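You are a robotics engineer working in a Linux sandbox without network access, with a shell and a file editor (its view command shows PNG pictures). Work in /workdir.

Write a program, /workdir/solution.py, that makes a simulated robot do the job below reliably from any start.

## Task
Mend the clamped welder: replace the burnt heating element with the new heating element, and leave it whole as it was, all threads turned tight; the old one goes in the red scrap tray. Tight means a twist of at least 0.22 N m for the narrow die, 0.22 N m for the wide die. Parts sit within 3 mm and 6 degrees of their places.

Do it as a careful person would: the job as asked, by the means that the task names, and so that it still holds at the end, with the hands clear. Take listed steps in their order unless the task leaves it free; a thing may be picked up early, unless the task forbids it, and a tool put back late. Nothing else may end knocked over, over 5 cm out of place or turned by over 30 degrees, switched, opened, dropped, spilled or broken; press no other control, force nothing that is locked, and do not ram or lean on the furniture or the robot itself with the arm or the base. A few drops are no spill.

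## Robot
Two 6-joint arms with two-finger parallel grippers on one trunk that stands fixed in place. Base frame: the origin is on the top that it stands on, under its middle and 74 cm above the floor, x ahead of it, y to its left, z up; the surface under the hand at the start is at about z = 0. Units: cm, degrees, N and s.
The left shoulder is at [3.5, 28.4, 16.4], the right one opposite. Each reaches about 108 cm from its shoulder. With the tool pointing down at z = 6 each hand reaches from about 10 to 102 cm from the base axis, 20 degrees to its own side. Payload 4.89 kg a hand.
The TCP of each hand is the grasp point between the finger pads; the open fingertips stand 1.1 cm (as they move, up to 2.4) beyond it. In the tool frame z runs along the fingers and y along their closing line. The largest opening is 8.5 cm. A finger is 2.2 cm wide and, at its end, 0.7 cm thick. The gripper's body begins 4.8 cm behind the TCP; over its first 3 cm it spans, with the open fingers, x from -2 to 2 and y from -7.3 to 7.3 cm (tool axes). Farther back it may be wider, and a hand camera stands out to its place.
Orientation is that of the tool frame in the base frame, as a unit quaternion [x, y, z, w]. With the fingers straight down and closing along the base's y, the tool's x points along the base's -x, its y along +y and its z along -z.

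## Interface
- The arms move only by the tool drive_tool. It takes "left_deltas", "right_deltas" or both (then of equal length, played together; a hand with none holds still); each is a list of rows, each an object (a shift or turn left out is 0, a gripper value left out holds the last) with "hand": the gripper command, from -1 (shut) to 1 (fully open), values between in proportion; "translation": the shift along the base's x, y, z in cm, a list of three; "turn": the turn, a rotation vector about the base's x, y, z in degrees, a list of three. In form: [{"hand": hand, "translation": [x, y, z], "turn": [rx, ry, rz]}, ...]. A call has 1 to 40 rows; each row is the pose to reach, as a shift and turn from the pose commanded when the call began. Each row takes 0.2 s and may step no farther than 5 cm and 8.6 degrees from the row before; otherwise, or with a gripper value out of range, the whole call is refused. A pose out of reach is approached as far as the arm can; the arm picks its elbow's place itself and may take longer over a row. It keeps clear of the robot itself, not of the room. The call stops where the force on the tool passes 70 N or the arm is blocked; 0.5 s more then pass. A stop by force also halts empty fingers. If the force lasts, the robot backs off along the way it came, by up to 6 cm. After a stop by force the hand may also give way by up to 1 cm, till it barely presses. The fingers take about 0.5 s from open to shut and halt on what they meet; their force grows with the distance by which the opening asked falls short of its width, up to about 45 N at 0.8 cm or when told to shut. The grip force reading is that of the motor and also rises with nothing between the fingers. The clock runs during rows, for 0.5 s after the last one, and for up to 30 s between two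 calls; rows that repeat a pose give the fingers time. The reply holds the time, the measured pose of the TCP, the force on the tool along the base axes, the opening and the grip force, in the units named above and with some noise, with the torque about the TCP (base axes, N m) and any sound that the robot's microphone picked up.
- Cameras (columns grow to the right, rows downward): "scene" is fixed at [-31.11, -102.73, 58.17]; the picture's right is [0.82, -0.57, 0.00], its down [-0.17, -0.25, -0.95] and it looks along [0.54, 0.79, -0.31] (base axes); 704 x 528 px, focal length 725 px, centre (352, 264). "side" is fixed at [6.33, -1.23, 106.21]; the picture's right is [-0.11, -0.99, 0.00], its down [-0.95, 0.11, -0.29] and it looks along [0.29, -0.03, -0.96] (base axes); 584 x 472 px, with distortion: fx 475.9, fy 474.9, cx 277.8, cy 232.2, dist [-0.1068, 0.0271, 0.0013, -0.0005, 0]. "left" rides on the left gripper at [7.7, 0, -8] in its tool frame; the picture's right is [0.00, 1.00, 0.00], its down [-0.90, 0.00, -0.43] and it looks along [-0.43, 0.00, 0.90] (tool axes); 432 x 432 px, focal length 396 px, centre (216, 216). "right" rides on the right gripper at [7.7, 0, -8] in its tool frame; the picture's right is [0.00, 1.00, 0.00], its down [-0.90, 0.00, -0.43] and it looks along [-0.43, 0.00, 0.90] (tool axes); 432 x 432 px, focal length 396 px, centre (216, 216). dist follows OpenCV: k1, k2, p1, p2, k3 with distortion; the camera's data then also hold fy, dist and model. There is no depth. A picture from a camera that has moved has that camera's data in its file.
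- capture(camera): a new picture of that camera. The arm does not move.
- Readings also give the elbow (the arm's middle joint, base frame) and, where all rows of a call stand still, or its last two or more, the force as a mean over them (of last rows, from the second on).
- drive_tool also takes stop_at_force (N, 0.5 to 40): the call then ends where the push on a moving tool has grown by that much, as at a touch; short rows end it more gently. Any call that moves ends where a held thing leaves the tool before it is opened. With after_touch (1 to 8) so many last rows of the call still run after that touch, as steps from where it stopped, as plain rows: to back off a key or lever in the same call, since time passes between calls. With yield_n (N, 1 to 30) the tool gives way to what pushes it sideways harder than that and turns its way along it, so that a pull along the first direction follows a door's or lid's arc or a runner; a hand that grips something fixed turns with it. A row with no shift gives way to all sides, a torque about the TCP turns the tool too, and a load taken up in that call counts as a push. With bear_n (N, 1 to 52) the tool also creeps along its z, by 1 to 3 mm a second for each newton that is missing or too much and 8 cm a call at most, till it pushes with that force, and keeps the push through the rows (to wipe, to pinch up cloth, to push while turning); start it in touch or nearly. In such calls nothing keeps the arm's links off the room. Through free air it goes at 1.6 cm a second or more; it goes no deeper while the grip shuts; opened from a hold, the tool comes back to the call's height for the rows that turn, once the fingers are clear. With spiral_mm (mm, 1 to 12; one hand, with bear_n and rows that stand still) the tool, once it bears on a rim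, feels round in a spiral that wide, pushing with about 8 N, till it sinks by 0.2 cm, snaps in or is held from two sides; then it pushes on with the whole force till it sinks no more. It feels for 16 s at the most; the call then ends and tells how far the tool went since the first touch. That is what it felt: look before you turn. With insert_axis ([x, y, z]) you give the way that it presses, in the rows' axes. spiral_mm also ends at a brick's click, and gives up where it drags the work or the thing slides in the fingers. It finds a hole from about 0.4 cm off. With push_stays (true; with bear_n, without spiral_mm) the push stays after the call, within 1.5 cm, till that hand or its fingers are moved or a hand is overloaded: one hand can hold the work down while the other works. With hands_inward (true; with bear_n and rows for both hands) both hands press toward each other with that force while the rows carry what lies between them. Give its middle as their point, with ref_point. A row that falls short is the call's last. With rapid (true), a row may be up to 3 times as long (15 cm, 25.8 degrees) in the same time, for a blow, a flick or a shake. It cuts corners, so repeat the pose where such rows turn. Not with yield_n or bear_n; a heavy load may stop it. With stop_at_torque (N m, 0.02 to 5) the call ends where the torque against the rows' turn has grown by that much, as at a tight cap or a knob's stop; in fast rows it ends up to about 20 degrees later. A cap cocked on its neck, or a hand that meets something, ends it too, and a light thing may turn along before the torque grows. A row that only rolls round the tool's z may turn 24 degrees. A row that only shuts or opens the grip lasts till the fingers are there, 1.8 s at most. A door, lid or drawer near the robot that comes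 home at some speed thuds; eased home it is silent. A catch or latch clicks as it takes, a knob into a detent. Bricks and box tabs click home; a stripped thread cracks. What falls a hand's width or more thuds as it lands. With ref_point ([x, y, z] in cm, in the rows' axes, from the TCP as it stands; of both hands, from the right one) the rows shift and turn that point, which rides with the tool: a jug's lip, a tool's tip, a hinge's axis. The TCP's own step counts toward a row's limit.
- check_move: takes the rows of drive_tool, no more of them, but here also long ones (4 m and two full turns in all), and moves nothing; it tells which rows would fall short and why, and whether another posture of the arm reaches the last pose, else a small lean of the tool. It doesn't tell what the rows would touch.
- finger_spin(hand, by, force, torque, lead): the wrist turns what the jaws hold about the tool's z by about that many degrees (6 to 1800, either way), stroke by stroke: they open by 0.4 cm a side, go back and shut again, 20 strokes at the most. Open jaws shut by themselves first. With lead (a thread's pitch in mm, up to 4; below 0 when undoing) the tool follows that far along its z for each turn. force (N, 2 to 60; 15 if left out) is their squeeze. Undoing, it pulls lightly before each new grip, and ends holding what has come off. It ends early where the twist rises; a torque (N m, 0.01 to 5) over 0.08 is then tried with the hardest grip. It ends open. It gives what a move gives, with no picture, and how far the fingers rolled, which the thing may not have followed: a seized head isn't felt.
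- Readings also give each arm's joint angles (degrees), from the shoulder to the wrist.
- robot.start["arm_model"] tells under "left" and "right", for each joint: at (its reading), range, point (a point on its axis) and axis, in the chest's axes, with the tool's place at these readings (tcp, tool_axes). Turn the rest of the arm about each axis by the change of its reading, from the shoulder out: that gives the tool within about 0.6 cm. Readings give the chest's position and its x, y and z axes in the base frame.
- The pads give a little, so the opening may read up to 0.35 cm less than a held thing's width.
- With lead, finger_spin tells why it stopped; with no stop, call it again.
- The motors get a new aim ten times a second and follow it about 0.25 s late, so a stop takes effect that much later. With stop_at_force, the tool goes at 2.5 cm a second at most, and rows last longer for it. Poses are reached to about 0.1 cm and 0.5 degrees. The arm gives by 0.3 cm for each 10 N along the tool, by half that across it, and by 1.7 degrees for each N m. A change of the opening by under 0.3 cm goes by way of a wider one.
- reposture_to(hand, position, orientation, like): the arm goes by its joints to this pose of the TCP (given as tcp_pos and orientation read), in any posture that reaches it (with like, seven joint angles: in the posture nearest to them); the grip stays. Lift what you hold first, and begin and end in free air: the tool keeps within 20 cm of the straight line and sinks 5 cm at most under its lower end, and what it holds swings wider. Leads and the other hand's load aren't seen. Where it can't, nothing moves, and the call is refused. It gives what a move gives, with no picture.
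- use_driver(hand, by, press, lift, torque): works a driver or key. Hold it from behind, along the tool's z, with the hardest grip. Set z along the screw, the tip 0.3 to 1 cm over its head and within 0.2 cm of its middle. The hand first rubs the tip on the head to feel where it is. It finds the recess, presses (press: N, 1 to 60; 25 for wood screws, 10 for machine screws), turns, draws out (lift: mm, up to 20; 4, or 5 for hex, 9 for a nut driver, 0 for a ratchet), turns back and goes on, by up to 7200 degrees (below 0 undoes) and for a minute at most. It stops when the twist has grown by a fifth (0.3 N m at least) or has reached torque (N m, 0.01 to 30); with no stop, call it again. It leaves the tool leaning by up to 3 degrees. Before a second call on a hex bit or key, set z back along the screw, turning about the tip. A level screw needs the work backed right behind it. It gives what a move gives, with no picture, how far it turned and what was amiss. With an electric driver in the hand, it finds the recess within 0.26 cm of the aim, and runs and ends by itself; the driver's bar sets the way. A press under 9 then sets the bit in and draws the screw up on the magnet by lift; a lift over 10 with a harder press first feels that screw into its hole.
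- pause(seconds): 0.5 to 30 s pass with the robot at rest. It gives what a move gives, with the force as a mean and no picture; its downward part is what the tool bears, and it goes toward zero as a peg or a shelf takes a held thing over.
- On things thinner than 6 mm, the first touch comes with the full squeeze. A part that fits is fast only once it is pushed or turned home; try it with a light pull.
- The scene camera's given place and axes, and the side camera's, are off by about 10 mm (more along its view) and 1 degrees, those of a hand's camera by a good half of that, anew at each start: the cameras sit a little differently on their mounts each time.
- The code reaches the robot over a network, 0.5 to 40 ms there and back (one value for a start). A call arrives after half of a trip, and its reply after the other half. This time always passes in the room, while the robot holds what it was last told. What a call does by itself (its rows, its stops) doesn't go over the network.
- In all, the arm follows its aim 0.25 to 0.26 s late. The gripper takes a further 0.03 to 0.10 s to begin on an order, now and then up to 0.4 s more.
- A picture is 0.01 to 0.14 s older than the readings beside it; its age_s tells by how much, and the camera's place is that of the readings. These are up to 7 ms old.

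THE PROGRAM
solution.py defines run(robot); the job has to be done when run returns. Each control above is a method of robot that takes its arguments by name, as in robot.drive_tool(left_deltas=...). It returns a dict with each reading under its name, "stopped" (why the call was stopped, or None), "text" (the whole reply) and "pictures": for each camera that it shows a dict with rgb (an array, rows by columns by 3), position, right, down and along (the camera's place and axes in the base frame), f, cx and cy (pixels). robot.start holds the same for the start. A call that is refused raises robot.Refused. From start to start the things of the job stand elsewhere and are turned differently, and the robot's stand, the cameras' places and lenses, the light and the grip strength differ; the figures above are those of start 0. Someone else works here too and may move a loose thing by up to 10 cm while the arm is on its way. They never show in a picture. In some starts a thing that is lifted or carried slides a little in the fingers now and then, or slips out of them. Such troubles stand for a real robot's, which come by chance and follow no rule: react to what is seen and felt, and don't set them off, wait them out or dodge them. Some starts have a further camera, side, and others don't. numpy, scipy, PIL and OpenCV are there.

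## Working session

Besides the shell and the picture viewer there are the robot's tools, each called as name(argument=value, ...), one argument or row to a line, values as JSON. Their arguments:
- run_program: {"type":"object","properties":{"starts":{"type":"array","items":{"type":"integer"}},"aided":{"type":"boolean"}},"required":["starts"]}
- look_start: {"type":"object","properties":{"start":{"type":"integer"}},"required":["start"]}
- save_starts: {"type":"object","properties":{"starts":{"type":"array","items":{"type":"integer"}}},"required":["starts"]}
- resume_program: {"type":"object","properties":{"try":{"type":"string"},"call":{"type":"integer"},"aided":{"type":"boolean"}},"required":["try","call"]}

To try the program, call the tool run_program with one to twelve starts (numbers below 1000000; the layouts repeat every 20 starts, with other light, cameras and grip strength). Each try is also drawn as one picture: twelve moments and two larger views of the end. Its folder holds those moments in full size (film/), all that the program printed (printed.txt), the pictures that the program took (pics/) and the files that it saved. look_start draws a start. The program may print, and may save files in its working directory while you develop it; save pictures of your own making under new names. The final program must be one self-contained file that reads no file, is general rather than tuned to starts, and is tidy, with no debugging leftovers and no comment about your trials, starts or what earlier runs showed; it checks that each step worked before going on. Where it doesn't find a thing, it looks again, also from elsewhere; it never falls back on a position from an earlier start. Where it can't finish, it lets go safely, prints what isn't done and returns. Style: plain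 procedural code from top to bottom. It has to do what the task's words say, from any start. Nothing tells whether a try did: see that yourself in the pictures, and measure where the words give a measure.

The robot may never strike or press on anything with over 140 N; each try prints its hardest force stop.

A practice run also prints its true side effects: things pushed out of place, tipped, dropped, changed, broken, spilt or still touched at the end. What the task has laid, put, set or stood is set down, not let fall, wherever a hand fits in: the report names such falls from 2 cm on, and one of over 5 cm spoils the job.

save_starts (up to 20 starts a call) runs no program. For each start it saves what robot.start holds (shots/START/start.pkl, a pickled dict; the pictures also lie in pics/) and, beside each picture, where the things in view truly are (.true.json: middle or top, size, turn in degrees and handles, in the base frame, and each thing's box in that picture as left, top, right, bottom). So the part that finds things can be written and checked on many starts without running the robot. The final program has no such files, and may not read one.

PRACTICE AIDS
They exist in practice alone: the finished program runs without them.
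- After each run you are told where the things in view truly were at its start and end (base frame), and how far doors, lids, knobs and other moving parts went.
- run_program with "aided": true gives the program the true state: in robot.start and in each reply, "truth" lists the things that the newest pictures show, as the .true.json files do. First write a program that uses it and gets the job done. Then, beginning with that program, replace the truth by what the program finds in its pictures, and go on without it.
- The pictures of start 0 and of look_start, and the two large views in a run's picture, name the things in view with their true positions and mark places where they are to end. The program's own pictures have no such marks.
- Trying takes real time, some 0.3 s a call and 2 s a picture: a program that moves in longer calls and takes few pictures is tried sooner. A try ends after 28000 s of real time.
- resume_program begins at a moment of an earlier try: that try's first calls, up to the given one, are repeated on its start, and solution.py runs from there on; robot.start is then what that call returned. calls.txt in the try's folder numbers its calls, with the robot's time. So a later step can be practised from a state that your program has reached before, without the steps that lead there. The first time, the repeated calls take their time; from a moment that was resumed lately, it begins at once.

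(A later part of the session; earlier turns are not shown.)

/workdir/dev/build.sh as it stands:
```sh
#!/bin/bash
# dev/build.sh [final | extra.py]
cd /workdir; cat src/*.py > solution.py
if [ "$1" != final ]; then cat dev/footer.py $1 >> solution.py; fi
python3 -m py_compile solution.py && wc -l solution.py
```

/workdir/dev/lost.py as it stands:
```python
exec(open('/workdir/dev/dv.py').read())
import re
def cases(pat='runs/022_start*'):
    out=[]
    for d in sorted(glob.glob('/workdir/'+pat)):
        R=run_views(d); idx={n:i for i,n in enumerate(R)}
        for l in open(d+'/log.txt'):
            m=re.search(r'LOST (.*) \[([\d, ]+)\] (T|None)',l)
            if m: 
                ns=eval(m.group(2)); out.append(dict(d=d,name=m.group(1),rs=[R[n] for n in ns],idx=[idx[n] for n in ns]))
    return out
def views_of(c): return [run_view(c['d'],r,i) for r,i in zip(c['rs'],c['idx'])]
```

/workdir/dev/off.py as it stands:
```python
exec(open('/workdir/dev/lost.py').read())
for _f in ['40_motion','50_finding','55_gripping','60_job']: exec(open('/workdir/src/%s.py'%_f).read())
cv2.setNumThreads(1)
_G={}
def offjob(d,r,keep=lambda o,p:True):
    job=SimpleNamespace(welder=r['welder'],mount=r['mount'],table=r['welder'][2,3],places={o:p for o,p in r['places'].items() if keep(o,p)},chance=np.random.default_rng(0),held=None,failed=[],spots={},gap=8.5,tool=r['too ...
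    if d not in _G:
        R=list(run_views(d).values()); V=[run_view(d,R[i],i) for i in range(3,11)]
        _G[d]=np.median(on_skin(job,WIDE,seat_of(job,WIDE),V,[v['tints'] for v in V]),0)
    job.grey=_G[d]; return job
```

```bash
cd /workdir; cat src/60_job*; cat dev/footer.py dev/x3.py dev/t60.py dev/ev.sh dev/lg.sh
```

```text
# ---------------------------------------------------------------- handling the parts

STROKE = 2 * 164
THREAD_PITCH, THREAD_LENGTH = 0.125, 0.8
STROKE_RISE = THREAD_PITCH * STROKE / 360
TIGHT = 0.40
TRIES = 10


def is_seated(job, name, distance=0.25, angle=3.0):
    seat = seat_of(job, name)
    return alike(facing_like(name, job.places[name], seat), seat, distance, angle)


def on_stud(job, name):
    off = inverse(seat_of(job, name)) @ job.places[name]
    return name in (NARROW, WIDE) and np.linalg.norm(off[:2, 3]) < 0.4 and off[2, 3] < 1.2 and tilt_of(off) < 8


def regrip_die(job, name, tool, wrist):
    """Lets the die go, rolls the wrist to an end of its range and grips it again."""
    width = PARTS[name].size[1]
    open_to(job, width + 1.2)
    roll(job, wrist - job.wrist)
    go(job, at_wrist(tool, wrist_angle(job.tool)))
    shut_on(job, name, width, inverse(usual_grip(name)))


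def unscrew(job, name):
    """Turns a die off its stud, stroke by stroke, until it follows a light pull."""
    tool = job.places[name] @ usual_grip(name)
    for stroke in range(14):
        regrip_die(job, name, raised(tool, stroke * STROKE_RISE), -STROKE / 2)
        roll(job, STROKE, STROKE_RISE)
        if not feel(job, (0, 0, 1.2), 10, 0.15):
            job.strokes[name] = max(job.strokes.get(name, 0), stroke + 1)
            return
    raise Setback(f"the {name} doesn't come off")


def release(job):
    open_to(job, job.held_width + 1.1)
    go(job, backed_off(job.tool, 6))
    open_to(job, WIDEST)


def pick(job, name):
    """Grips a part where it lies and lifts it free."""
    fitted = is_seated(job, name, 0.4, 4) or on_stud(job, name)
    seat = at_height(seat_of(job, name), job.places[name][2, 3])
    job.hold = held = usual_hold(name, seat) if fitted else choose_hold(job, name)
    job.failed.append(held.pose @ held.grip)
    open_to(job, WIDEST)
    travel(job, backed_off(held.pose @ held.grip, 6))
    seen = confirm(job, name, held.pose, snap(job), job.views.pop(name, ()))
    job.places[name] = seat if fitted else seen
    tool = job.places[name] @ held.grip

    open_to(job, held.opening)
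    go(job, backed_off(tool, 4))
    if feel(job, tool[:3, 3] - job.tool[:3, 3], 8, 0.4):
        short = apart(job.tool, tool)[0]
        if short > min(0.8, PARTS[name].size[2] / 2.5):
            raise Setback(f"something is in the way of the fingers at the {name}")
        tool = backed_off(tool, short)
    if on_stud(job, name):
        unscrew(job, name)
    else:
        settle(job, tool, 0.08)
        in_hand = inverse(job.tool) @ job.places[name]
        in_hand[1, 3] = inverse(held.grip)[1, 3]
        shut_on(job, name, held.width, in_hand, 0.4 + abs(held.skew) / 25)
    start = job.tool
    caught = not fitted and feel(job, way_out(job), 20, 0.4)
    if caught or feel(job, UP * max((over_everything(job, job.tool) - job.tool)[2, 3], 0.2), 35, 0.4):
        feel(job, (start - job.tool)[:3, 3] - 0.1 * UP, 35, 0.4)
        release(job)
        raise Setback(f"the {name} doesn't come free")
    job.failed.pop()


def lower(job, place, force):
    """Lowers the held part, slowly at the last, until it bears on something.  Returns how far over the place that is."""
    way = (place - job.places[job.held])[2, 3]
    touched = feel(job, (0, 0, min(way + 0.6, -0.1)), force, 0.3) or feel(job, (0, 0, -2.2), force, 0.1)
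    return (job.places[job.held] - place)[2, 3] if touched else -math.inf


def set_down(job, place):
    """Carries the held part over a place and lowers it until it stands there.  Tells whether that worked."""
    name, exact = job.held, job.hold.usual
    transport(job, place)
    if exact:
        measure_in_hand(job)
        transport(job, place)
    if abs(lower(job, place, 3.5)) > (0.5 if exact else 1.5):
        return False
    release(job)
    job.places[name] = confirm(job, name, place, snap(job)) if exact else place
    return True


def park(job):
    """Sets the held part down on a free spot of the table."""
    name = job.held
    for _ in range(3):
        job.failed_spots.append(free_spot(job, job.hold))
        if set_down(job, job.failed_spots[-1]):
            job.spots[name] = job.failed_spots.pop()
            return
    raise Setback(f"the {name} can't be set down")


def turn_over(job):
    """Stands a long part, held upside down by an end, on its far end and eases it down onto its right side."""
    name, way = job.held, job.hold.way
    place = free_spot(job, hold(name, job.hold.pose, way[-1], job.hold.width, way=way))
    travel(job, place @ way[0], job.table + HIGH + PARTS[name].size[0])
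    drive(job, rows_through(job.tool, [place @ grip for grip in way]), stop_at_force=35)
    release(job)
    job.places[name] = place


def scrap(job):
    """Lays the held element into the tray."""
    name, tray = job.held, facing_like(SCRAP, job.places[SCRAP], job.welder)
    for rest, shift in product(rests(job.hold)[:2], (0, 1.2, -1.2)):
        rest = frame((shift, 0, TRAY_FLOOR)) @ rest
        if can_lay(job, job.hold, on_table(job, tray) @ rest, 0.1):
            transport(job, on_table(job, tray) @ rest)
            job.places[SCRAP] = tray = confirm(job, SCRAP, tray, snap(job), job.views.pop(SCRAP, ()))
            if set_down(job, on_table(job, tray) @ rest):
                return
    raise Setback(f"the {name} doesn't go into the tray")


def hover(job, place):
    """Brings the held part exactly over a place, allowing for how it sits in the fingers."""
    transport(job, place)
    measure_in_hand(job)
    settle(job, over_everything(job, place @ inverse(job.in_hand)), 0.035)


NUDGES = [frame((x, y, 0)) for x, y in [(0, 0), (0, 0), (-0.1, 0), (0.1, 0), (0, 0.08), (0, -0.08), (-0.2, 0), (0.2, 0)]]
RUBS = {NEW: 7, UPPER: 12}


def rub_home(job, push):
    """Wiggles the held part under a push, so that the element's tubes drop into the grooves."""
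    rows = [{"translation": [0.13 * math.cos(a), 0.13 * math.sin(a), 0], "turn": [0, 0, 0.7 * math.sin(2 * a + 1)]}
            for a in np.radians(range(0, 1080, 45))]
    drive(job, rows + [{"translation": [0, 0, 0]}] * 2, bear_n=push)


def fit_part(job):
    """Lowers the held part into its seat, and checks there that it sits right; the guard has to snap in."""
    name = job.held
    seat = seat_of(job, name)
    for nudge in NUDGES:
        hover(job, seat @ nudge)
        if abs(lower(job, seat, PARTS[name].push)) < 0.6 and name in RUBS:
            rub_home(job, RUBS[name])
        low_enough = (job.places[name] - seat)[2, 3] < (0.33 if name == NEW else 0.2)
        if low_enough and (name != GUARD or "snap" in job.reply["text"]):
            break
    else:
        raise Setback(f"the {name} doesn't go into its seat")
    release(job)
    job.places[name] = confirm(job, name, seat, snap(job))
    if not is_seated(job, name):
        raise Setback(f"the {name} doesn't sit right")


def twist(job):
    """The torque with which the hand turns a die on."""
    return job.reply["left_wrist_torque"][2]


def screw_on(job):
    """Starts the held die on its stud, runs it down and turns it tight."""
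    name = job.held
    seat = seat_of(job, name)
    for nudge in NUDGES:
        hover(job, at_wrist(seat @ nudge @ usual_grip(name), STROKE / 2) @ inverse(usual_grip(name)))
        if np.linalg.norm(job.in_hand[:2, 3]) > 0.3 or tilt_of(job.in_hand @ TOOL_DOWN) > 3:
            raise Setback(f"the {name} sits askew in the fingers")
        lower(job, raised(seat, THREAD_LENGTH), 5)
        height = job.places[name][2, 3]
        drive(job, [{"translation": [0, 0, -0.15]}])
        roll(job, -STROKE, -STROKE_RISE)
        if feel(job, (0, 0, 1.0), 10, 0.1):
            break
    else:
        raise Setback(f"the {name} doesn't take the thread")

    tool = at_height(seat, height) @ usual_grip(name)
    for stroke in range(1, 14):
        regrip_die(job, name, raised(tool, -stroke * STROKE_RISE), STROKE / 2)
        if stroke < job.strokes[name] - 1:
            ran = roll(job, -STROKE, -STROKE_RISE, stop_at_torque=0.2)
        else:
            ran = roll(job, 40 - STROKE, -STROKE_RISE, step=8, stop_at_torque=0.12)
        while not ran and twist(job) < TIGHT and job.wrist > 2 - WRIST_RANGE:
            drive(job, [{"turn": [0, 0, -2.5]}] * 2)
        if twist(job) >= TIGHT:
            break
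    else:
        raise Setback(f"the {name} doesn't get tight")
    print(f"{name}: tight at {twist(job):.2f} N m")
    release(job)
    job.places[name] = seat


def lower_and_release(job):
    feel(job, (0, 0, job.table - job.tool[2, 3]), 5, 0.4)
    release(job)


def let_go(job):
    """Empties the hand in the safest way that works, and brings it upright over the welder."""
    if job.held:
        job.hold = hold(job.held, job.hold.pose, inverse(job.in_hand), job.hold.width, job.hold.up)
        in_place = on_stud(job, job.held) or is_seated(job, job.held, 0.6, 6)
        for way in [release] if in_place else [park, park, park, lower_and_release, release]:
            if job.held:
                with suppress(Setback):
                    way(job)
    with suppress(Setback):
        go(job, backed_off(job.tool, 4), aloft(job, backed_off(job.tool, 4)))
        if job.welder is not None:
            go(job, raised(job.welder, 2 * HIGH) @ TOOL_DOWN)


def move_part(job, name, put, *sought):
    """Finds the sought things, picks a part and puts it with the given step.

    A part that can't be taken with its usual grip is first laid on the table; after a setback all is sought anew.
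    """
    for attempt in range(TRIES):
        try:
            for thing in dict.fromkeys([*sought, name] if attempt else sought):
                locate(job, thing)
            if is_scrapped(job, name, job.places[name]):
                return
            pick(job, name)
            if job.hold.usual or put is scrap:
                put(job)
                return
            (turn_over if job.hold.way else park)(job)
        except Setback as setback:
            print(f"setback: {setback}")
            let_go(job)
    raise Setback(f"too many setbacks with the {name}")


# ---------------------------------------------------------------- the job

def prepare(job):
    stow_right_arm(job)
    find_welder(job)
    map_table(job)
    for name in (NARROW, WIDE, GUARD, UPPER, PORCELAIN, BURNT):
        job.places[name] = seat_of(job, name)
    for name in (SCRAP, NEW):
        note_from_survey(job, name)
    for name in (UPPER, GUARD, PORCELAIN, WIDE, NARROW):
        job.spots[name] = free_spot(job, usual_hold(name, job.places[name]))


def new_job(robot):
    """All that is known of the arm, the held part and the things on the table."""
    job = SimpleNamespace(
        robot=robot, chance=np.random.default_rng(0), mount=np.eye(4), grey=None, survey=[], views={},
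        welder=None, table=0.0, bare=None, places={}, spots={}, strokes={}, failed=[], failed_spots=[],
        held=None, hold=None, held_width=0.0, in_hand=np.eye(4))
    read(job, robot.start)
    job.camera_in_tool = inverse(job.tool) @ make_view(robot.start["pictures"]["left"], job.tool, job.gap)["camera"]
    return job


def run(robot):
    job = new_job(robot)
    steps = [("find the welder", prepare, ())]
    steps += [(f"take off the {name}", move_part, (name, park)) for name in (NARROW, WIDE, GUARD, UPPER, PORCELAIN)]
    steps += [(f"put the {BURNT} in the tray", move_part, (BURNT, scrap, SCRAP)),
              (f"fit the {NEW}", move_part, (NEW, fit_part, NEW))]
    steps += [(f"fit the {name}", move_part, (name, fit_part)) for name in (PORCELAIN, UPPER, GUARD)]
    steps += [(f"screw on the {name}", move_part, (name, screw_on)) for name in (WIDE, NARROW)]
    for number, (title, step, arguments) in enumerate(steps):
        try:
            step(job, *arguments)
        except (Setback, robot.Refused) as setback:
            print(f"Stopped: {setback}. Not done: " + "; ".join(title for title, _, _ in steps[number:]) + ".")
            let_go(job)
            return
    go(job, raised(job.tool, 12))
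    print("The welder is mended.")


# ---- development logging
import pickle as _pk, time as _time, traceback as _tb
_L = open('log.txt', 'w'); _REC = []; _S = dict(n=0, truth={}, clock=0)
np.set_printoptions(precision=2, suppress=True, linewidth=220)
def _log(*a): print('%4d %6.1f' % (_S['n'], _S['clock']), *a, file=_L, flush=True)
_print = print
def print(*a, **k):
    if 'file' in k: return _print(*a, **k)
    _log('PRINT', *a)
    if 'tight at' not in str(a[0]): _print(*a)
def _ps(p): return '%s y%.1f t%.1f' % (p[:3, 3], yaw_of(p), tilt_of(p))
def _tr(name):
    t = _S['truth'].get('red scrap tray' if name == SCRAP else name)
    return t and 'T %s y%s t%s z%s' % (t['centre'], t['yaw'], t['tilt'], t['foot_top_z'])
class _Proxy:
    def __init__(s, r): s.r = r; s.start = r.start; s.Refused = r.Refused
    def __getattr__(s, k):
        def f(**a):
            _S['n'] += 1
            r = getattr(s.r, k)(**a); _S['clock'] = r.get('clock', _S['clock'])
            if k == 'capture': _S['truth'] = {t['name']: t for t in r.get('truth') or [] if 'centre' in t}
            if k == 'check_move': _log('check', r['text'][:160].replace('\n', ' '))
            if k == 'drive_tool':
                rows = a.get('left_deltas') or [{}]; h = [l for l in r['text'].split('\n') if l.startswith('heard')]
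                _log('  .', len(rows), {q: np.round(v, 2).tolist() for q, v in rows[-1].items()}, {q: v for q, v in a.items() if 'deltas' not in q}, r['left_tcp_pos'], 'F', r['left_ft_force'], 'T', r['left_wrist_torque'], 'g', r['left_finger_gap'], r['left_finger_force'], 'j', r['left_joint angles'][-1], (r['stopped'] or '')[:90], *h)
            return r
        return f
def _wrap(name, after):
    g = globals()[name]
    def f(*a, **k):
        try: out = g(*a, **k)
        except Setback as e: _log(name, 'RAISED', e); raise
        after(out, *a, **k); return out
    globals()[name] = f
def _snap(v, job):
    v['n'] = _S['n']; import inspect
    _REC.append(dict(n=_S['n'], tool=job.tool, gap=job.gap, held=job.held, in_hand=job.in_hand, truth=_S['truth'], mount=job.mount, welder=job.welder, places=dict(job.places), stack=[f.function for f in inspect.stack(0)[2:12] if f.function != 'f']))
    _pk.dump(_REC, open('rec.pkl', 'wb'))
_wrap('snap', _snap)
_wrap('best_fit', lambda o, job, sh, st, vs, *a: len(vs) != 4 and _log('    fit', len(st), [v['n'] for v in vs], _ps(o[0]), '%.2f' % o[1]))
_wrap('find_welder', lambda o, job: _log('WELDER', _ps(job.welder), job.mount[:3, 3], turn_of(job.mount), _tr(UPPER)))
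_wrap('confirm', lambda o, job, name, pose, *a: _log('CONFIRM', name, _ps(o), 'd', (inverse(pose) @ o)[:3, 3], _tr(name)))
_wrap('locate', lambda o, job, name: _log('LOCATE', name, _ps(job.places[name]), _tr(name)))
_wrap('recognise', lambda o, job, name, vs, *a: _log('RECOG', name, [v['n'] for v in vs], _ps(o.pose), '%.2f %.0f' % (o.score, o.evidence)))
_wrap('spot', lambda o, job, name, *a: _log('SEEN', name, _ps(o.pose), '%.2f %.0f' % (o.score, o.evidence)))
def _inh(o, job):
    d = usual_grip(job.held) @ job.in_hand
    _log('INHAND', job.held, d[:3, 3], turn_of(d), _ps(job.tool @ job.in_hand), _tr(job.held))
_wrap('measure_in_hand', _inh)
_wrap('free_spot', lambda o, job, h, *a: _log('SPOT', h.name, _ps(o), 'tool', _ps(o @ h.grip @ TOOL_DOWN)))
_wrap('choose_hold', lambda o, job, name: _log('GRIP', name, o.usual, 'w', o.width, 'skew', o.skew, 'up', o.up, 'tool', _ps(o.pose @ o.grip @ TOOL_DOWN)))
_wrap('feel', lambda o, job, *a: job.held and _log('FEEL', job.held, o, _ps(job.places[job.held]), 'seat', (inverse(seat_of(job, job.held)) @ job.places[job.held])[:3, 3]))
_wrap('move_part', lambda o, job, name, put, *a: _log('DONE', name, put.__name__))
_run = run
def run(robot):
    try: _run(_Proxy(robot))
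    except Exception: _log(_tb.format_exc()); _print('CRASH', _tb.format_exc()[-300:])
    _print('t=%.0f' % _S['clock'])

# ---- forced drops: DROPS = chance per first carry of each step
import random as _rd
_H = dict(arm=None, left=0, p=globals().get('DROPS', 1.0), only=globals().get('ONLY'))
_mp0, _drive0, _tp0 = move_part, drive, transport
def move_part(job, name, put, *a):
    _rd.seed(float(job.mount[0, 3]) + len(name) + 7 * len(put.__name__) + ord(name[0]))
    _H['left'] = _rd.random() < _H['p'] and (not _H['only'] or name in _H['only'])
    _H['arm'] = None
    _H['dist'] = _rd.uniform(-1, 10); _H['back'] = put not in (park, scrap)
    return _mp0(job, name, put, *a)
def transport(job, place):
    if _H['left']: _H['left'] = False; _H['arm'] = seat_of(job, job.held)[:2, 3]
    return _tp0(job, place)
def drive(job, rows, **o):
    if _H['arm'] is not None and job.held and not o and 'translation' in rows[0]:
        at = [(frame(job.tool[:3, 3] + r['translation'], r.get('turn', (0, 0, 0))) @ frame(-job.tool[:3, 3]) @ job.tool @ job.in_hand)[:2, 3] for r in rows]
        d = [np.linalg.norm(p - _H['arm']) for p in at]
        k = next((i for i, x in enumerate(d) if (x <= max(_H['dist'], 0.5) if _H['back'] else x >= _H['dist'])), None)
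        if k is not None:
            _H['arm'] = None
            rows = [dict(r) for r in rows[:k + 3]]
            rows[k]['hand'] = min(1, 2 * (job.gap + 0.9) / WIDEST - 1)
            name, job.held = job.held, None
            _drive0(job, rows); job.held = name
            _log('DROP', name, 'at %.1f' % d[k])
            rows = [{'hand': -1.0}]
    return _drive0(job, rows, **o)
_p1 = print
def print(*a, **k):
    if 'file' not in k and str(a[0]).startswith('setback'): _log('PRINT', *a)
    else: _p1(*a, **k)
exec(open('/workdir/dev/off.py').read())
def reachable(job,t):
    x,y=t[:2,3]
    return arm_has_room(job,t) and math.dist((x,y),(6,42))>26 and y>-29 and math.hypot(x,y)>12
ims=[]
for d in sorted(glob.glob('/workdir/runs/026_start*')):
    R=list(run_views(d).values()); r=R[11]; job=offjob(d,r); job.failed_spots=[]
    job.survey=[run_view(d,R[i],i) for i in range(3)]; map_table(job)
    for name in (UPPER, GUARD, PORCELAIN, WIDE, NARROW):
        try: job.spots[name]=free_spot(job, usual_hold(name, job.places[name]))
        except Setback as e: print(d,e)
    print(d[-3:],[(n[:3],*np.round(p[:2,3]).astype(int).tolist()) for n,p in job.spots.items()], NEW in job.places, SCRAP in job.places)
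    im=np.dstack([job.bare*90]*3).astype(np.uint8)
    for col,dd in (((0,0,255),job.places),((0,255,0),job.spots)):
        for name,pose in dd.items():
            o=carry(inverse(job.welder)@pose,PARTS[name].bulk)[:,:2]/MAP_CELL+MAP_CELLS//2
            cv2.polylines(im,[cv2.convexHull(np.int32(o.round()))],True,col)
    im=cv2.resize(im[::-1][40:170,:190],None,fx=2.2,fy=2.2,interpolation=0); cv2.putText(im,d[-3:],(4,16),0,0.55,(0,255,255),2); ims.append(im)
cv2.imwrite('/workdir/dev/v1.png',np.vstack([np.hstack(ims[i:i+3]) for i in range(0,12,3)]))
#!/bin/bash
# dev/ev.sh rundir : key events
grep -v "  \. \|    fit\| check \|FEEL\|INHAND\|SEEN" $1/log.txt | awk -v a=${2:-0} -v b=${3:-99999} '($1>=a && $1<=b)' | grep -v "CONFIRM.*d \[ *-\?0\.[01].* -\?0\.[01].* -\?0\.[01]" | sed 's/  */ /g; s/heating element//' | cut -c1-${4:-190}
#!/bin/bash
# dev/lg.sh rundir from to  : compact log lines with drive calls
awk -v a=$2 -v b=$3 '($1>=a && $1<=b)' $1/log.txt | grep -v '    fit' | sed "s/'translation'/t/; s/'turn'/r/; s/stopped in row/S/; s/(left hand): //; s/the force on the tool changed by as much as was asked/touch/; s/'stop_at_force'/saf/; s/ {} / /" | cut -c1-${4:-210}
```

```bash
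cd /workdir; dev/build.sh; cat dev/off.py | head -50; ls runs | sed 's/_start.*//' | sort | uniq -c | tail -12; ls -d runs/031* runs/033*; time python3 dev/t60.py
```

```text
1689 solution.py
exec(open('/workdir/dev/lost.py').read())
for _f in ['40_motion','50_finding','55_gripping','60_job']: exec(open('/workdir/src/%s.py'%_f).read())
cv2.setNumThreads(1)
_G={}
def offjob(d,r,keep=lambda o,p:True):
    job=SimpleNamespace(welder=r['welder'],mount=r['mount'],table=r['welder'][2,3],places={o:p for o,p in r['places'].items() if keep(o,p)},chance=np.random.default_rng(0),held=None,failed=[],spots={},gap=8.5,tool=r['tool'])
    if d not in _G:
        R=list(run_views(d).values()); V=[run_view(d,R[i],i) for i in range(3,11)]
        _G[d]=np.median(on_skin(job,WIDE,seat_of(job,WIDE),V,[v['tints'] for v in V]),0)
    job.grey=_G[d]; return job
     12 022
      4 023
      2 024
      1 025
     12 026
      1 027
      1 028
      1 029
      1 030
     12 031
      1 032
     12 033
runs/031_start121
runs/031_start122
runs/031_start123
runs/031_start125
runs/031_start126
runs/031_start127
runs/031_start128
runs/031_start129
runs/031_start130
runs/031_start133
runs/031_start137
runs/031_start138
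runs/033_start140
runs/033_start141
runs/033_start142
runs/033_start143
runs/033_start144
runs/033_start145
runs/033_start146
runs/033_start147
runs/033_start148
runs/033_start149
runs/033_start150
runs/033_start159
104 [('upp', 26, -3), ('ter', 26, -16), ('por', 26, -22), ('wid', 17, -7), ('nar', 17, 1)] True True
106 [('upp', 21, 7), ('ter', 21, -6), ('por', 21, -12), ('wid', 21, -18), ('nar', 12, 8)] True True
107 [('upp', 16, -3), ('ter', 16, -16), ('por', 16, -22), ('wid', 41, 34), ('nar', 33, 38)] True True
109 [('upp', 21, -3), ('ter', 21, -17), ('por', 21, -23), ('wid', 13, -7), ('nar', 14, 4)] True True
111 [('upp', 26, -3), ('ter', 26, -17), ('por', 26, -23), ('wid', 17, -7), ('nar', 17, 1)] True True
112 [('upp', 26, -3), ('ter', 26, -17), ('por', 26, -23), ('wid', 17, -7), ('nar', 17, 1)] True True
113 [('upp', 26, 7), ('ter', 26, -6), ('por', 26, -12), ('wid', 17, 3), ('nar', 17, 10)] True True
114 [('upp', 26, -3), ('ter', 26, -17), ('por', 26, -23), ('wid', 17, -7), ('nar', 17, 1)] True True
115 [('upp', 26, -3), ('ter', 26, -17), ('por', 26, -23), ('wid', 17, -7), ('nar', 17, 1)] True True
116 [('upp', 26, 2), ('ter', 26, -12), ('por', 26, -18), ('wid', 17, -2), ('nar', 17, 6)] True True
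119 [('upp', 26, -3), ('ter', 26, -16), ('por', 26, -22), ('wid', 17, -7), ('nar', 17, 1)] True True
120 [('upp', 26, -3), ('ter', 26, -17), ('por', 26, -23), ('wid', 17, -7), ('nar', 17, 1)] True True
real	0m14.331s
user	0m12.923s
sys	0m1.211s
```

View /workdir/dev/v1.png

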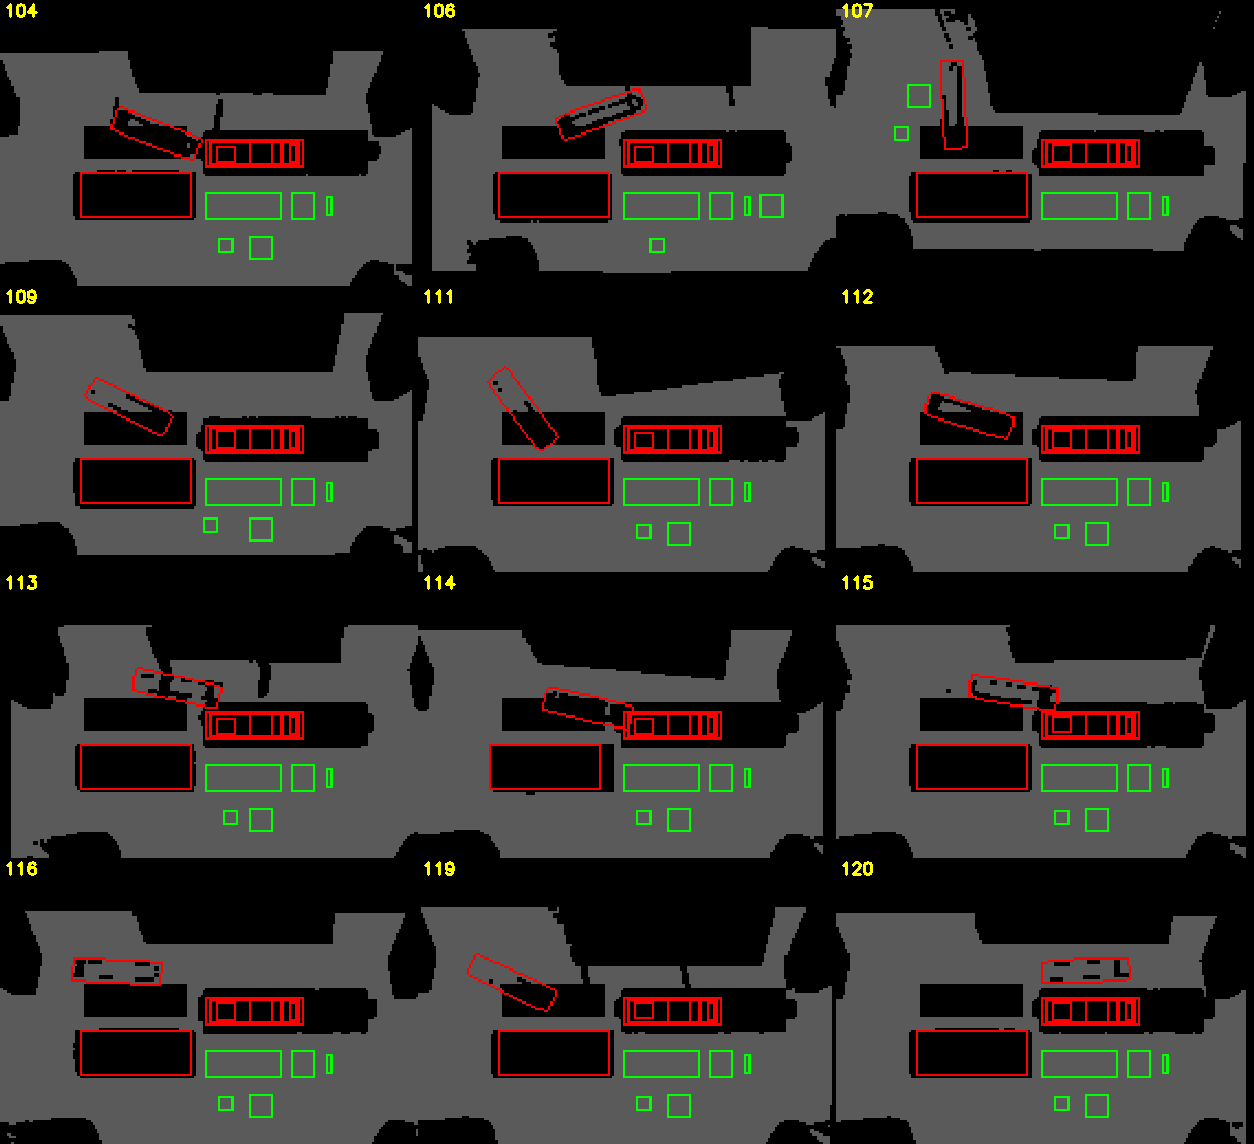

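```bash
cd /workdir; cp -r src dev/src_034; echo "DROPS=0.16" > /tmp/hdr.py; cat /tmp/hdr.py dev/x3.py > /tmp/x3d.py; dev/build.sh /tmp/x3d.py
```

```text
1722 solution.py
```

run_program(
  starts=[140,141,142,147,150,144],
  aided=true,
)

```text
start 140: the program ran to its end; ended at 760 s after 382 calls; force stops 0; side effects: none; picture: runs/034_start140/film.png
truly, at the start (base frame, cm): new heating element middle [47.5, -4.2, 0.9], turned -87.0 degrees; upper half plate middle [38.2, -3.0, 4.8], turned -90.0 degrees; terminal guard middle [38.2, -14.1, 4.4], turned -90.0 degrees; narrow die middle [38.2, 1.0, 6.9], turned -90.0 degrees; wide die middle [38.2, -7.0, 7.2], turned -90.0 degrees; red scrap tray top [28.7, 21.5, 0.4], turned -90.0 degrees; leaflet middle [63.1, -2.0, 13.3], turned -90.0 degrees
truly, at the end (base frame, cm): new heating element middle [47.5, -4.2, 0.9], turned -87.0 degrees; upper half plate middle [31.7, -3.0, 1.1], turned -89.0 degrees; porcelain bridge middle [38.2, -14.2, 5.1], turned -90.0 degrees; terminal guard middle [26.2, -16.5, 1.8], turned -90.0 degrees; narrow die middle [17.3, 0.9, 1.5], turned -172.0 degrees; wide die middle [16.7, -7.0, 1.8], turned -168.0 degrees; burnt heating element middle [38.2, -5.3, 4.7], turned -90.0 degrees; red scrap tray top [28.7, 21.5, 0.4], turned -90.0 degrees; leaflet middle [63.1, -2.0, 13.3], turned -90.0 degrees; red scrap tray middle [28.7, 21.5, 1.1], turned -90.0 degrees
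Stopped: too many setbacks with the upper half plate. Not done: take off the upper half plate; take off the porcelain bridge; put the burnt heating element in the tray; fit the new heating element; fit the porcelain bridge; fit the upper half plate; fit the terminal guard; screw on the wide die; screw on the narrow die.
t=760

start 141: the program ran to its end; ended at 1148 s after 651 calls; force stops 0; side effects: none; picture: runs/034_start141/film.png
truly, at the start (base frame, cm): new heating element middle [46.0, 13.9, 1.2], turned -84.0 degrees; upper half plate middle [38.2, -3.0, 4.8], turned -90.0 degrees; terminal guard middle [38.2, -14.1, 4.4], turned -90.0 degrees; narrow die middle [38.2, 1.0, 6.9], turned -90.0 degrees; wide die middle [38.2, -7.0, 7.2], turned -90.0 degrees; red scrap tray top [31.2, 19.1, 0.4], turned -84.0 degrees; leaflet middle [62.3, -9.3, 13.3], turned -89.0 degrees; red scrap tray middle [31.2, 19.1, 1.1], turned -84.0 degrees
truly, at the end (base frame, cm): new heating element middle [38.2, -5.3, 4.7], turned -90.0 degrees; upper half plate middle [38.2, -3.1, 4.8], turned -90.0 degrees; terminal guard middle [38.2, -14.1, 4.4], turned -90.0 degrees; narrow die middle [38.2, 1.0, 6.9], turned -4.0 degrees; wide die middle [38.2, -7.0, 7.2], turned 27.0 degrees; burnt heating element middle [31.1, 19.1, 1.3], turned -84.0 degrees; leaflet middle [62.3, -9.3, 13.3], turned -89.0 degrees; red scrap tray middle [31.2, 19.1, 1.1], turned -84.0 degrees
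The welder is mended.
t=1148

start 142: the program ran to its end; ended at 1245 s after 716 calls; force stops 0; side effects: none; picture: runs/034_start142/film.png
truly, at the start (base frame, cm): new heating element middle [44.0, 18.2, 1.8], turned -95.0 degrees; upper half plate middle [38.2, -3.0, 4.8], turned -90.0 degrees; terminal guard middle [38.2, -14.1, 4.4], turned -90.0 degrees; narrow die middle [38.2, 1.0, 6.9], turned -90.0 degrees; wide die middle [38.2, -7.0, 7.2], turned -90.0 degrees; red scrap tray top [28.7, 21.5, 0.4], turned -90.0 degrees; leaflet middle [61.6, -3.3, 13.3], turned -90.0 degrees
truly, at the end (base frame, cm): new heating element middle [38.2, -5.4, 4.7], turned -90.0 degrees; upper half plate middle [38.2, -3.1, 4.8], turned -90.0 degrees; terminal guard middle [38.2, -14.1, 4.4], turned -90.0 degrees; narrow die middle [38.2, 1.0, 6.8], turned 131.0 degrees; wide die middle [38.2, -7.0, 7.2], turned 31.0 degrees; burnt heating element middle [28.7, 21.3, 0.9], turned 90.0 degrees; red scrap tray top [28.7, 21.5, 0.4], turned -90.0 degrees; leaflet middle [61.6, -3.3, 13.3], turned -90.0 degrees; red scrap tray middle [28.7, 21.5, 1.1], turned -90.0 degrees
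The welder is mended.
t=1244

start 147: the program ran to its end; ended at 1086 s after 608 calls; force stops 0; side effects: none; picture: runs/034_start147/film.png
truly, at the start (base frame, cm): new heating element middle [39.3, 25.8, 1.8], turned -179.0 degrees; upper half plate middle [28.2, -3.0, 4.8], turned -90.0 degrees; terminal guard middle [28.2, -14.1, 4.4], turned -90.0 degrees; narrow die middle [28.2, 1.0, 6.9], turned -90.0 degrees; wide die middle [28.2, -7.0, 7.2], turned -90.0 degrees; red scrap tray top [18.7, 21.5, 0.4], turned -90.0 degrees; leaflet middle [46.9, -4.8, 13.3], turned -91.0 degrees; red scrap tray middle [18.7, 21.5, 1.1], turned -90.0 degrees
truly, at the end (base frame, cm): new heating element middle [28.2, -5.4, 4.7], turned -90.0 degrees; upper half plate middle [28.2, -3.1, 4.8], turned -90.0 degrees; terminal guard middle [28.2, -14.1, 4.4], turned -90.0 degrees; narrow die middle [28.2, 1.0, 6.8], turned -105.0 degrees; wide die middle [28.2, -7.0, 7.2], turned 29.0 degrees; burnt heating element middle [18.6, 21.6, 1.3], turned -90.0 degrees; red scrap tray top [18.7, 21.5, 0.4], turned -90.0 degrees; leaflet middle [47.0, -4.9, 13.3], turned -91.0 degrees; red scrap tray middle [18.7, 21.5, 1.1], turned -90.0 degrees; heater unit middle [8.2, -77.4, 2.4], turned -90.0 degrees
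The welder is mended.
t=1086

start 150: the program ran to its end; ended at 804 s after 473 calls; force stops 0; side effects: none; picture: runs/034_start150/film.png
truly, at the start (base frame, cm): new heating element middle [43.9, 27.1, 2.0], turned -64.0 degrees; upper half plate middle [38.2, 2.0, 4.8], turned -90.0 degrees; terminal guard middle [38.2, -9.1, 4.4], turned -90.0 degrees; narrow die middle [38.2, 6.0, 6.9], turned -90.0 degrees; wide die middle [38.2, -2.0, 7.2], turned -90.0 degrees; red scrap tray top [28.7, 26.5, 0.4], turned -90.0 degrees; leaflet middle [62.4, 3.7, 13.3], turned -90.0 degrees; red scrap tray middle [28.7, 26.5, 1.1], turned -90.0 degrees
truly, at the end (base frame, cm): new heating element middle [38.2, -0.4, 4.7], turned -90.0 degrees; upper half plate middle [38.2, 2.1, 4.9], turned -90.0 degrees; terminal guard middle [38.2, -9.1, 4.4], turned -90.0 degrees; narrow die middle [38.2, 6.0, 7.0], turned 94.0 degrees; wide die middle [38.2, -2.0, 7.2], turned -128.0 degrees; burnt heating element middle [28.5, 26.5, 1.3], turned -90.0 degrees; leaflet middle [62.4, 3.7, 13.3], turned -90.0 degrees; red scrap tray middle [28.7, 26.5, 1.1], turned -90.0 degrees
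The welder is mended.
t=804

start 144: the program ran to its end; ended at 861 s after 489 calls; force stops 0; side effects: none; picture: runs/034_start144/film.png
truly, at the start (base frame, cm): new heating element middle [42.6, 16.8, 1.9], turned 68.0 degrees; upper half plate middle [38.2, -3.0, 4.8], turned -90.0 degrees; terminal guard middle [38.2, -14.1, 4.4], turned -90.0 degrees; narrow die middle [38.2, 1.0, 6.9], turned -90.0 degrees; wide die middle [38.2, -7.0, 7.2], turned -90.0 degrees; red scrap tray top [28.7, 21.5, 0.4], turned -90.0 degrees; leaflet middle [61.3, -0.7, 13.3], turned -91.0 degrees; red scrap tray middle [28.7, 21.5, 1.1], turned -90.0 degrees
truly, at the end (base frame, cm): new heating element middle [38.2, -5.4, 4.7], turned -90.0 degrees; upper half plate middle [26.2, -3.1, 0.6], turned -90.0 degrees; porcelain bridge middle [31.1, -15.3, 0.6], turned -140.0 degrees; terminal guard middle [26.0, -16.5, 1.8], turned -88.0 degrees; narrow die middle [17.1, 1.0, 1.5], turned -170.0 degrees; wide die middle [16.7, -7.0, 1.8], turned -166.0 degrees; burnt heating element middle [28.8, 21.5, 1.3], turned -90.0 degrees; red scrap tray top [28.7, 21.5, 0.4], turned -90.0 degrees; leaflet middle [61.3, -0.7, 13.3], turned -91.0 degrees; red scrap tray middle [28.7, 21.5, 1.1], turned -90.0 degrees
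Stopped: too many setbacks with the porcelain bridge. Not done: fit the porcelain bridge; fit the upper half plate; fit the terminal guard; screw on the wide die; screw on the narrow die.
t=861
```

```bash
cd /workdir; dev/ev.sh runs/034_start140 | tail -40; echo; dev/ev.sh runs/034_start144 | tail -48
```

```text
 203 350.6 RECOG upper half plate [190, 194, 198, 203] [38.12 -3.02 4.28] y-90.4 t0.2 0.81 408
 203 350.6 LOCATE upper half plate [38.12 -3.02 4.28] y-90.4 t0.2 T [38.2, -3.0, 4.8] y-90.0 t0 z[4.2, 5.4]
 206 373.9 CONFIRM upper half plate [38.12 -3.02 4.27] y-90.3 t0.2 d [-0.04 -0.02 -0. ] T [38.2, -3.0, 4.8] y-90.0 t0 z[4.2, 5.4]
 214 386.1 SPOT upper half plate [26.14 -3.06 0.04] y-90.0 t0.0 tool [26.14 -3.06 2.22] y-90.0 t0.0
 215 388.4 DROP upper half plate at 8.6
 217 390.2 PRINT setback: the upper half plate slipped out of the fingers
 237 413.6 RECOG upper half plate [224, 228, 232, 237] [31.78 -3.03 0.59] y-89.6 t10.4 0.83 467
 237 413.6 LOCATE upper half plate [31.78 -3.03 0.59] y-89.6 t10.4 T [31.7, -3.0, 1.1] y-89.0 t9 z[0.0, 2.2]
 237 413.6 choose_hold RAISED there is no room to grip the upper half plate
 237 413.6 PRINT setback: there is no room to grip the upper half plate
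 257 459.7 RECOG upper half plate [244, 248, 252, 257] [31.74 -3.03 0.57] y-89.5 t7.8 0.82 533
 257 459.7 LOCATE upper half plate [31.74 -3.03 0.57] y-89.5 t7.8 T [31.7, -3.0, 1.1] y-89.0 t9 z[0.0, 2.2]
 257 459.7 choose_hold RAISED there is no room to grip the upper half plate
 257 459.7 PRINT setback: there is no room to grip the upper half plate
 277 504.4 RECOG upper half plate [264, 268, 272, 277] [31.74 -3.03 0.55] y-89.5 t7.6 0.82 550
 277 504.4 LOCATE upper half plate [31.74 -3.03 0.55] y-89.5 t7.6 T [31.7, -3.0, 1.1] y-89.0 t9 z[0.0, 2.2]
 277 504.4 choose_hold RAISED there is no room to grip the upper half plate
 277 504.4 PRINT setback: there is no room to grip the upper half plate
 297 554.4 RECOG upper half plate [284, 288, 292, 297] [31.74 -3.03 0.58] y-89.5 t8.0 0.81 520
 297 554.4 LOCATE upper half plate [31.74 -3.03 0.58] y-89.5 t8.0 T [31.7, -3.0, 1.1] y-89.0 t9 z[0.0, 2.2]
 297 554.4 choose_hold RAISED there is no room to grip the upper half plate
 297 554.4 PRINT setback: there is no room to grip the upper half plate
 317 599.6 RECOG upper half plate [304, 308, 312, 317] [31.74 -3.02 0.56] y-89.5 t7.9 0.79 493
 317 599.6 LOCATE upper half plate [31.74 -3.02 0.56] y-89.5 t7.9 T [31.7, -3.0, 1.1] y-89.0 t9 z[0.0, 2.2]
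 317 599.6 choose_hold RAISED there is no room to grip the upper half plate
 317 599.6 PRINT setback: there is no room to grip the upper half plate
 337 645.5 RECOG upper half plate [324, 328, 332, 337] [31.74 -3.04 0.57] y-89.5 t7.8 0.81 524
 337 645.5 LOCATE upper half plate [31.74 -3.04 0.57] y-89.5 t7.8 T [31.7, -3.0, 1.1] y-89.0 t9 z[0.0, 2.2]
 337 645.5 choose_hold RAISED there is no room to grip the upper half plate
 337 645.5 PRINT setback: there is no room to grip the upper half plate
 357 688.8 RECOG upper half plate [344, 348, 352, 357] [31.73 -3.04 0.56] y-89.5 t7.8 0.78 481
 357 688.8 LOCATE upper half plate [31.73 -3.04 0.56] y-89.5 t7.8 T [31.7, -3.0, 1.1] y-89.0 t9 z[0.0, 2.2]
 357 688.8 choose_hold RAISED there is no room to grip the upper half plate
 357 688.8 PRINT setback: there is no room to grip the upper half plate
 377 731.6 RECOG upper half plate [364, 368, 372, 377] [31.73 -3.04 0.56] y-89.5 t7.8 0.82 533
 377 731.6 LOCATE upper half plate [31.73 -3.04 0.56] y-89.5 t7.8 T [31.7, -3.0, 1.1] y-89.0 t9 z[0.0, 2.2]
 377 731.6 choose_hold RAISED there is no room to grip the upper half plate
 377 731.6 PRINT setback: there is no room to grip the upper half plate
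 380 757.8 move_part RAISED too many setbacks with the upper half plate
 380 757.8 PRINT Stopped: too many setbacks with the upper half plate. Not done: take off the upper half plate; take off the porcelain bridge; put the burnt  in the tray; fit the new heating

 253 424.8 DONE burnt  scrap
 270 445.1 RECOG new  [257, 261, 265, 270] [42.27 16.95 1.07] y68.5 t20.0 0.71 538
 270 445.1 LOCATE new  [42.27 16.95 1.07] y68.5 t20.0 T [42.6, 16.8, 1.9] y68.0 t20 z[-0.2, 3.9]
 271 445.1 GRIP new  True w 4.78 skew 0.0 up [0. 0. 1.] tool [45.97 23.79 3.43] y68.5 t20.0
 273 472.6 CONFIRM new  [42.27 16.95 1.06] y68.6 t20.0 d [-0. 0. -0.] T [42.6, 16.8, 1.9] y68.0 t20 z[-0.2, 3.9]
 291 514.0 DONE new  fit_part
 292 514.0 GRIP porcelain bridge True w 4.4 skew 0.0 up [0. 0. 1.] tool [ 26.17 -22.9 2.38] y-90.0 t0.1
 294 517.0 CONFIRM porcelain bridge [ 26.19 -22.51 0.01] y-90.0 t0.3 d [ 0.01 0.02 -0. ] T [26.2, -22.6, 0.6] y-90.0 t0 z[0.0, 1.2]
 302 530.4 DROP porcelain bridge at 0.0
 304 532.3 PRINT setback: the porcelain bridge slipped out of the fingers
 324 554.6 RECOG porcelain bridge [311, 315, 319, 324] [ 31.11 -15.25 0.04] y41.1 t2.0 0.75 146
 324 554.6 LOCATE porcelain bridge [ 31.11 -15.25 0.04] y-138.9 t2.0 T [31.1, -15.3, 0.6] y-140.0 t180 z[0.0, 1.2]
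 324 554.6 choose_hold RAISED there is no room to grip the porcelain bridge
 324 554.6 PRINT setback: there is no room to grip the porcelain bridge
 344 590.7 RECOG porcelain bridge [331, 335, 339, 344] [ 31.16 -15.22 0.02] y-139.8 t4.3 0.70 130
 344 590.7 LOCATE porcelain bridge [ 31.16 -15.22 0.02] y-139.8 t4.3 T [31.1, -15.3, 0.6] y-140.0 t180 z[0.0, 1.2]
 344 590.7 choose_hold RAISED there is no room to grip the porcelain bridge
 344 590.7 PRINT setback: there is no room to grip the porcelain bridge
 364 628.5 RECOG porcelain bridge [351, 355, 359, 364] [ 31.14 -15.24 -0.02] y-139.5 t2.7 0.75 144
 364 628.5 LOCATE porcelain bridge [ 31.14 -15.24 -0.02] y-139.5 t2.7 T [31.1, -15.3, 0.6] y-140.0 t180 z[0.0, 1.2]
 364 628.5 choose_hold RAISED there is no room to grip the porcelain bridge
 364 628.5 PRINT setback: there is no room to grip the porcelain bridge
 384 664.1 RECOG porcelain bridge [371, 375, 379, 384] [ 31.15 -15.22 0. ] y40.4 t4.0 0.71 136
 384 664.1 LOCATE porcelain bridge [ 31.15 -15.22 0. ] y-139.6 t4.0 T [31.1, -15.3, 0.6] y-140.0 t180 z[0.0, 1.2]
 384 664.1 choose_hold RAISED there is no room to grip the porcelain bridge
 384 664.1 PRINT setback: there is no room to grip the porcelain bridge
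 404 699.8 RECOG porcelain bridge [391, 395, 399, 404] [ 31.08 -15.25 1.2 ] y-139.6 t177.1 0.74 145
 404 699.8 LOCATE porcelain bridge [ 31.08 -15.25 1.2 ] y-139.6 t177.1 T [31.1, -15.3, 0.6] y-140.0 t180 z[0.0, 1.2]
 404 699.8 choose_hold RAISED there is no room to grip the porcelain bridge
 404 699.8 PRINT setback: there is no room to grip the porcelain bridge
 424 735.4 RECOG porcelain bridge [411, 415, 419, 424] [ 31.17 -15.21 0.01] y-139.6 t4.8 0.72 137
 424 735.4 LOCATE porcelain bridge [ 31.17 -15.21 0.01] y-139.6 t4.8 T [31.1, -15.3, 0.6] y-140.0 t180 z[0.0, 1.2]
 424 735.4 choose_hold RAISED there is no room to grip the porcelain bridge
 424 735.4 PRINT setback: there is no room to grip the porcelain bridge
 444 770.3 RECOG porcelain bridge [431, 435, 439, 444] [ 31.15 -15.21 0.01] y-139.7 t4.5 0.72 135
 444 770.3 LOCATE porcelain bridge [ 31.15 -15.21 0.01] y-139.7 t4.5 T [31.1, -15.3, 0.6] y-140.0 t180 z[0.0, 1.2]
 444 770.3 choose_hold RAISED there is no room to grip the porcelain bridge
 444 770.3 PRINT setback: there is no room to grip the porcelain bridge
 464 806.1 RECOG porcelain bridge [451, 455, 459, 464] [ 31.08 -15.25 1.18] y40.2 t176.3 0.74 142
 464 806.1 LOCATE porcelain bridge [ 31.08 -15.25 1.18] y-139.8 t176.3 T [31.1, -15.3, 0.6] y-140.0 t180 z[0.0, 1.2]
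 464 806.1 choose_hold RAISED there is no room to grip the porcelain bridge
 464 806.1 PRINT setback: there is no room to grip the porcelain bridge
 484 841.1 RECOG porcelain bridge [471, 475, 479, 484] [ 31.14 -15.22 -0. ] y40.3 t3.3 0.75 146
 484 841.1 LOCATE porcelain bridge [ 31.14 -15.22 -0. ] y-139.7 t3.3 T [31.1, -15.3, 0.6] y-140.0 t180 z[0.0, 1.2]
 484 841.1 choose_hold RAISED there is no room to grip the porcelain bridge
 484 841.1 PRINT setback: there is no room to grip the porcelain bridge
 487 858.7 move_part RAISED too many setbacks with the porcelain bridge
 487 858.7 PRINT Stopped: too many setbacks with the porcelain bridge. Not done: fit the porcelain bridge; fit the upper half plate; fit the terminal guard; screw on the wide die; screw on t
```

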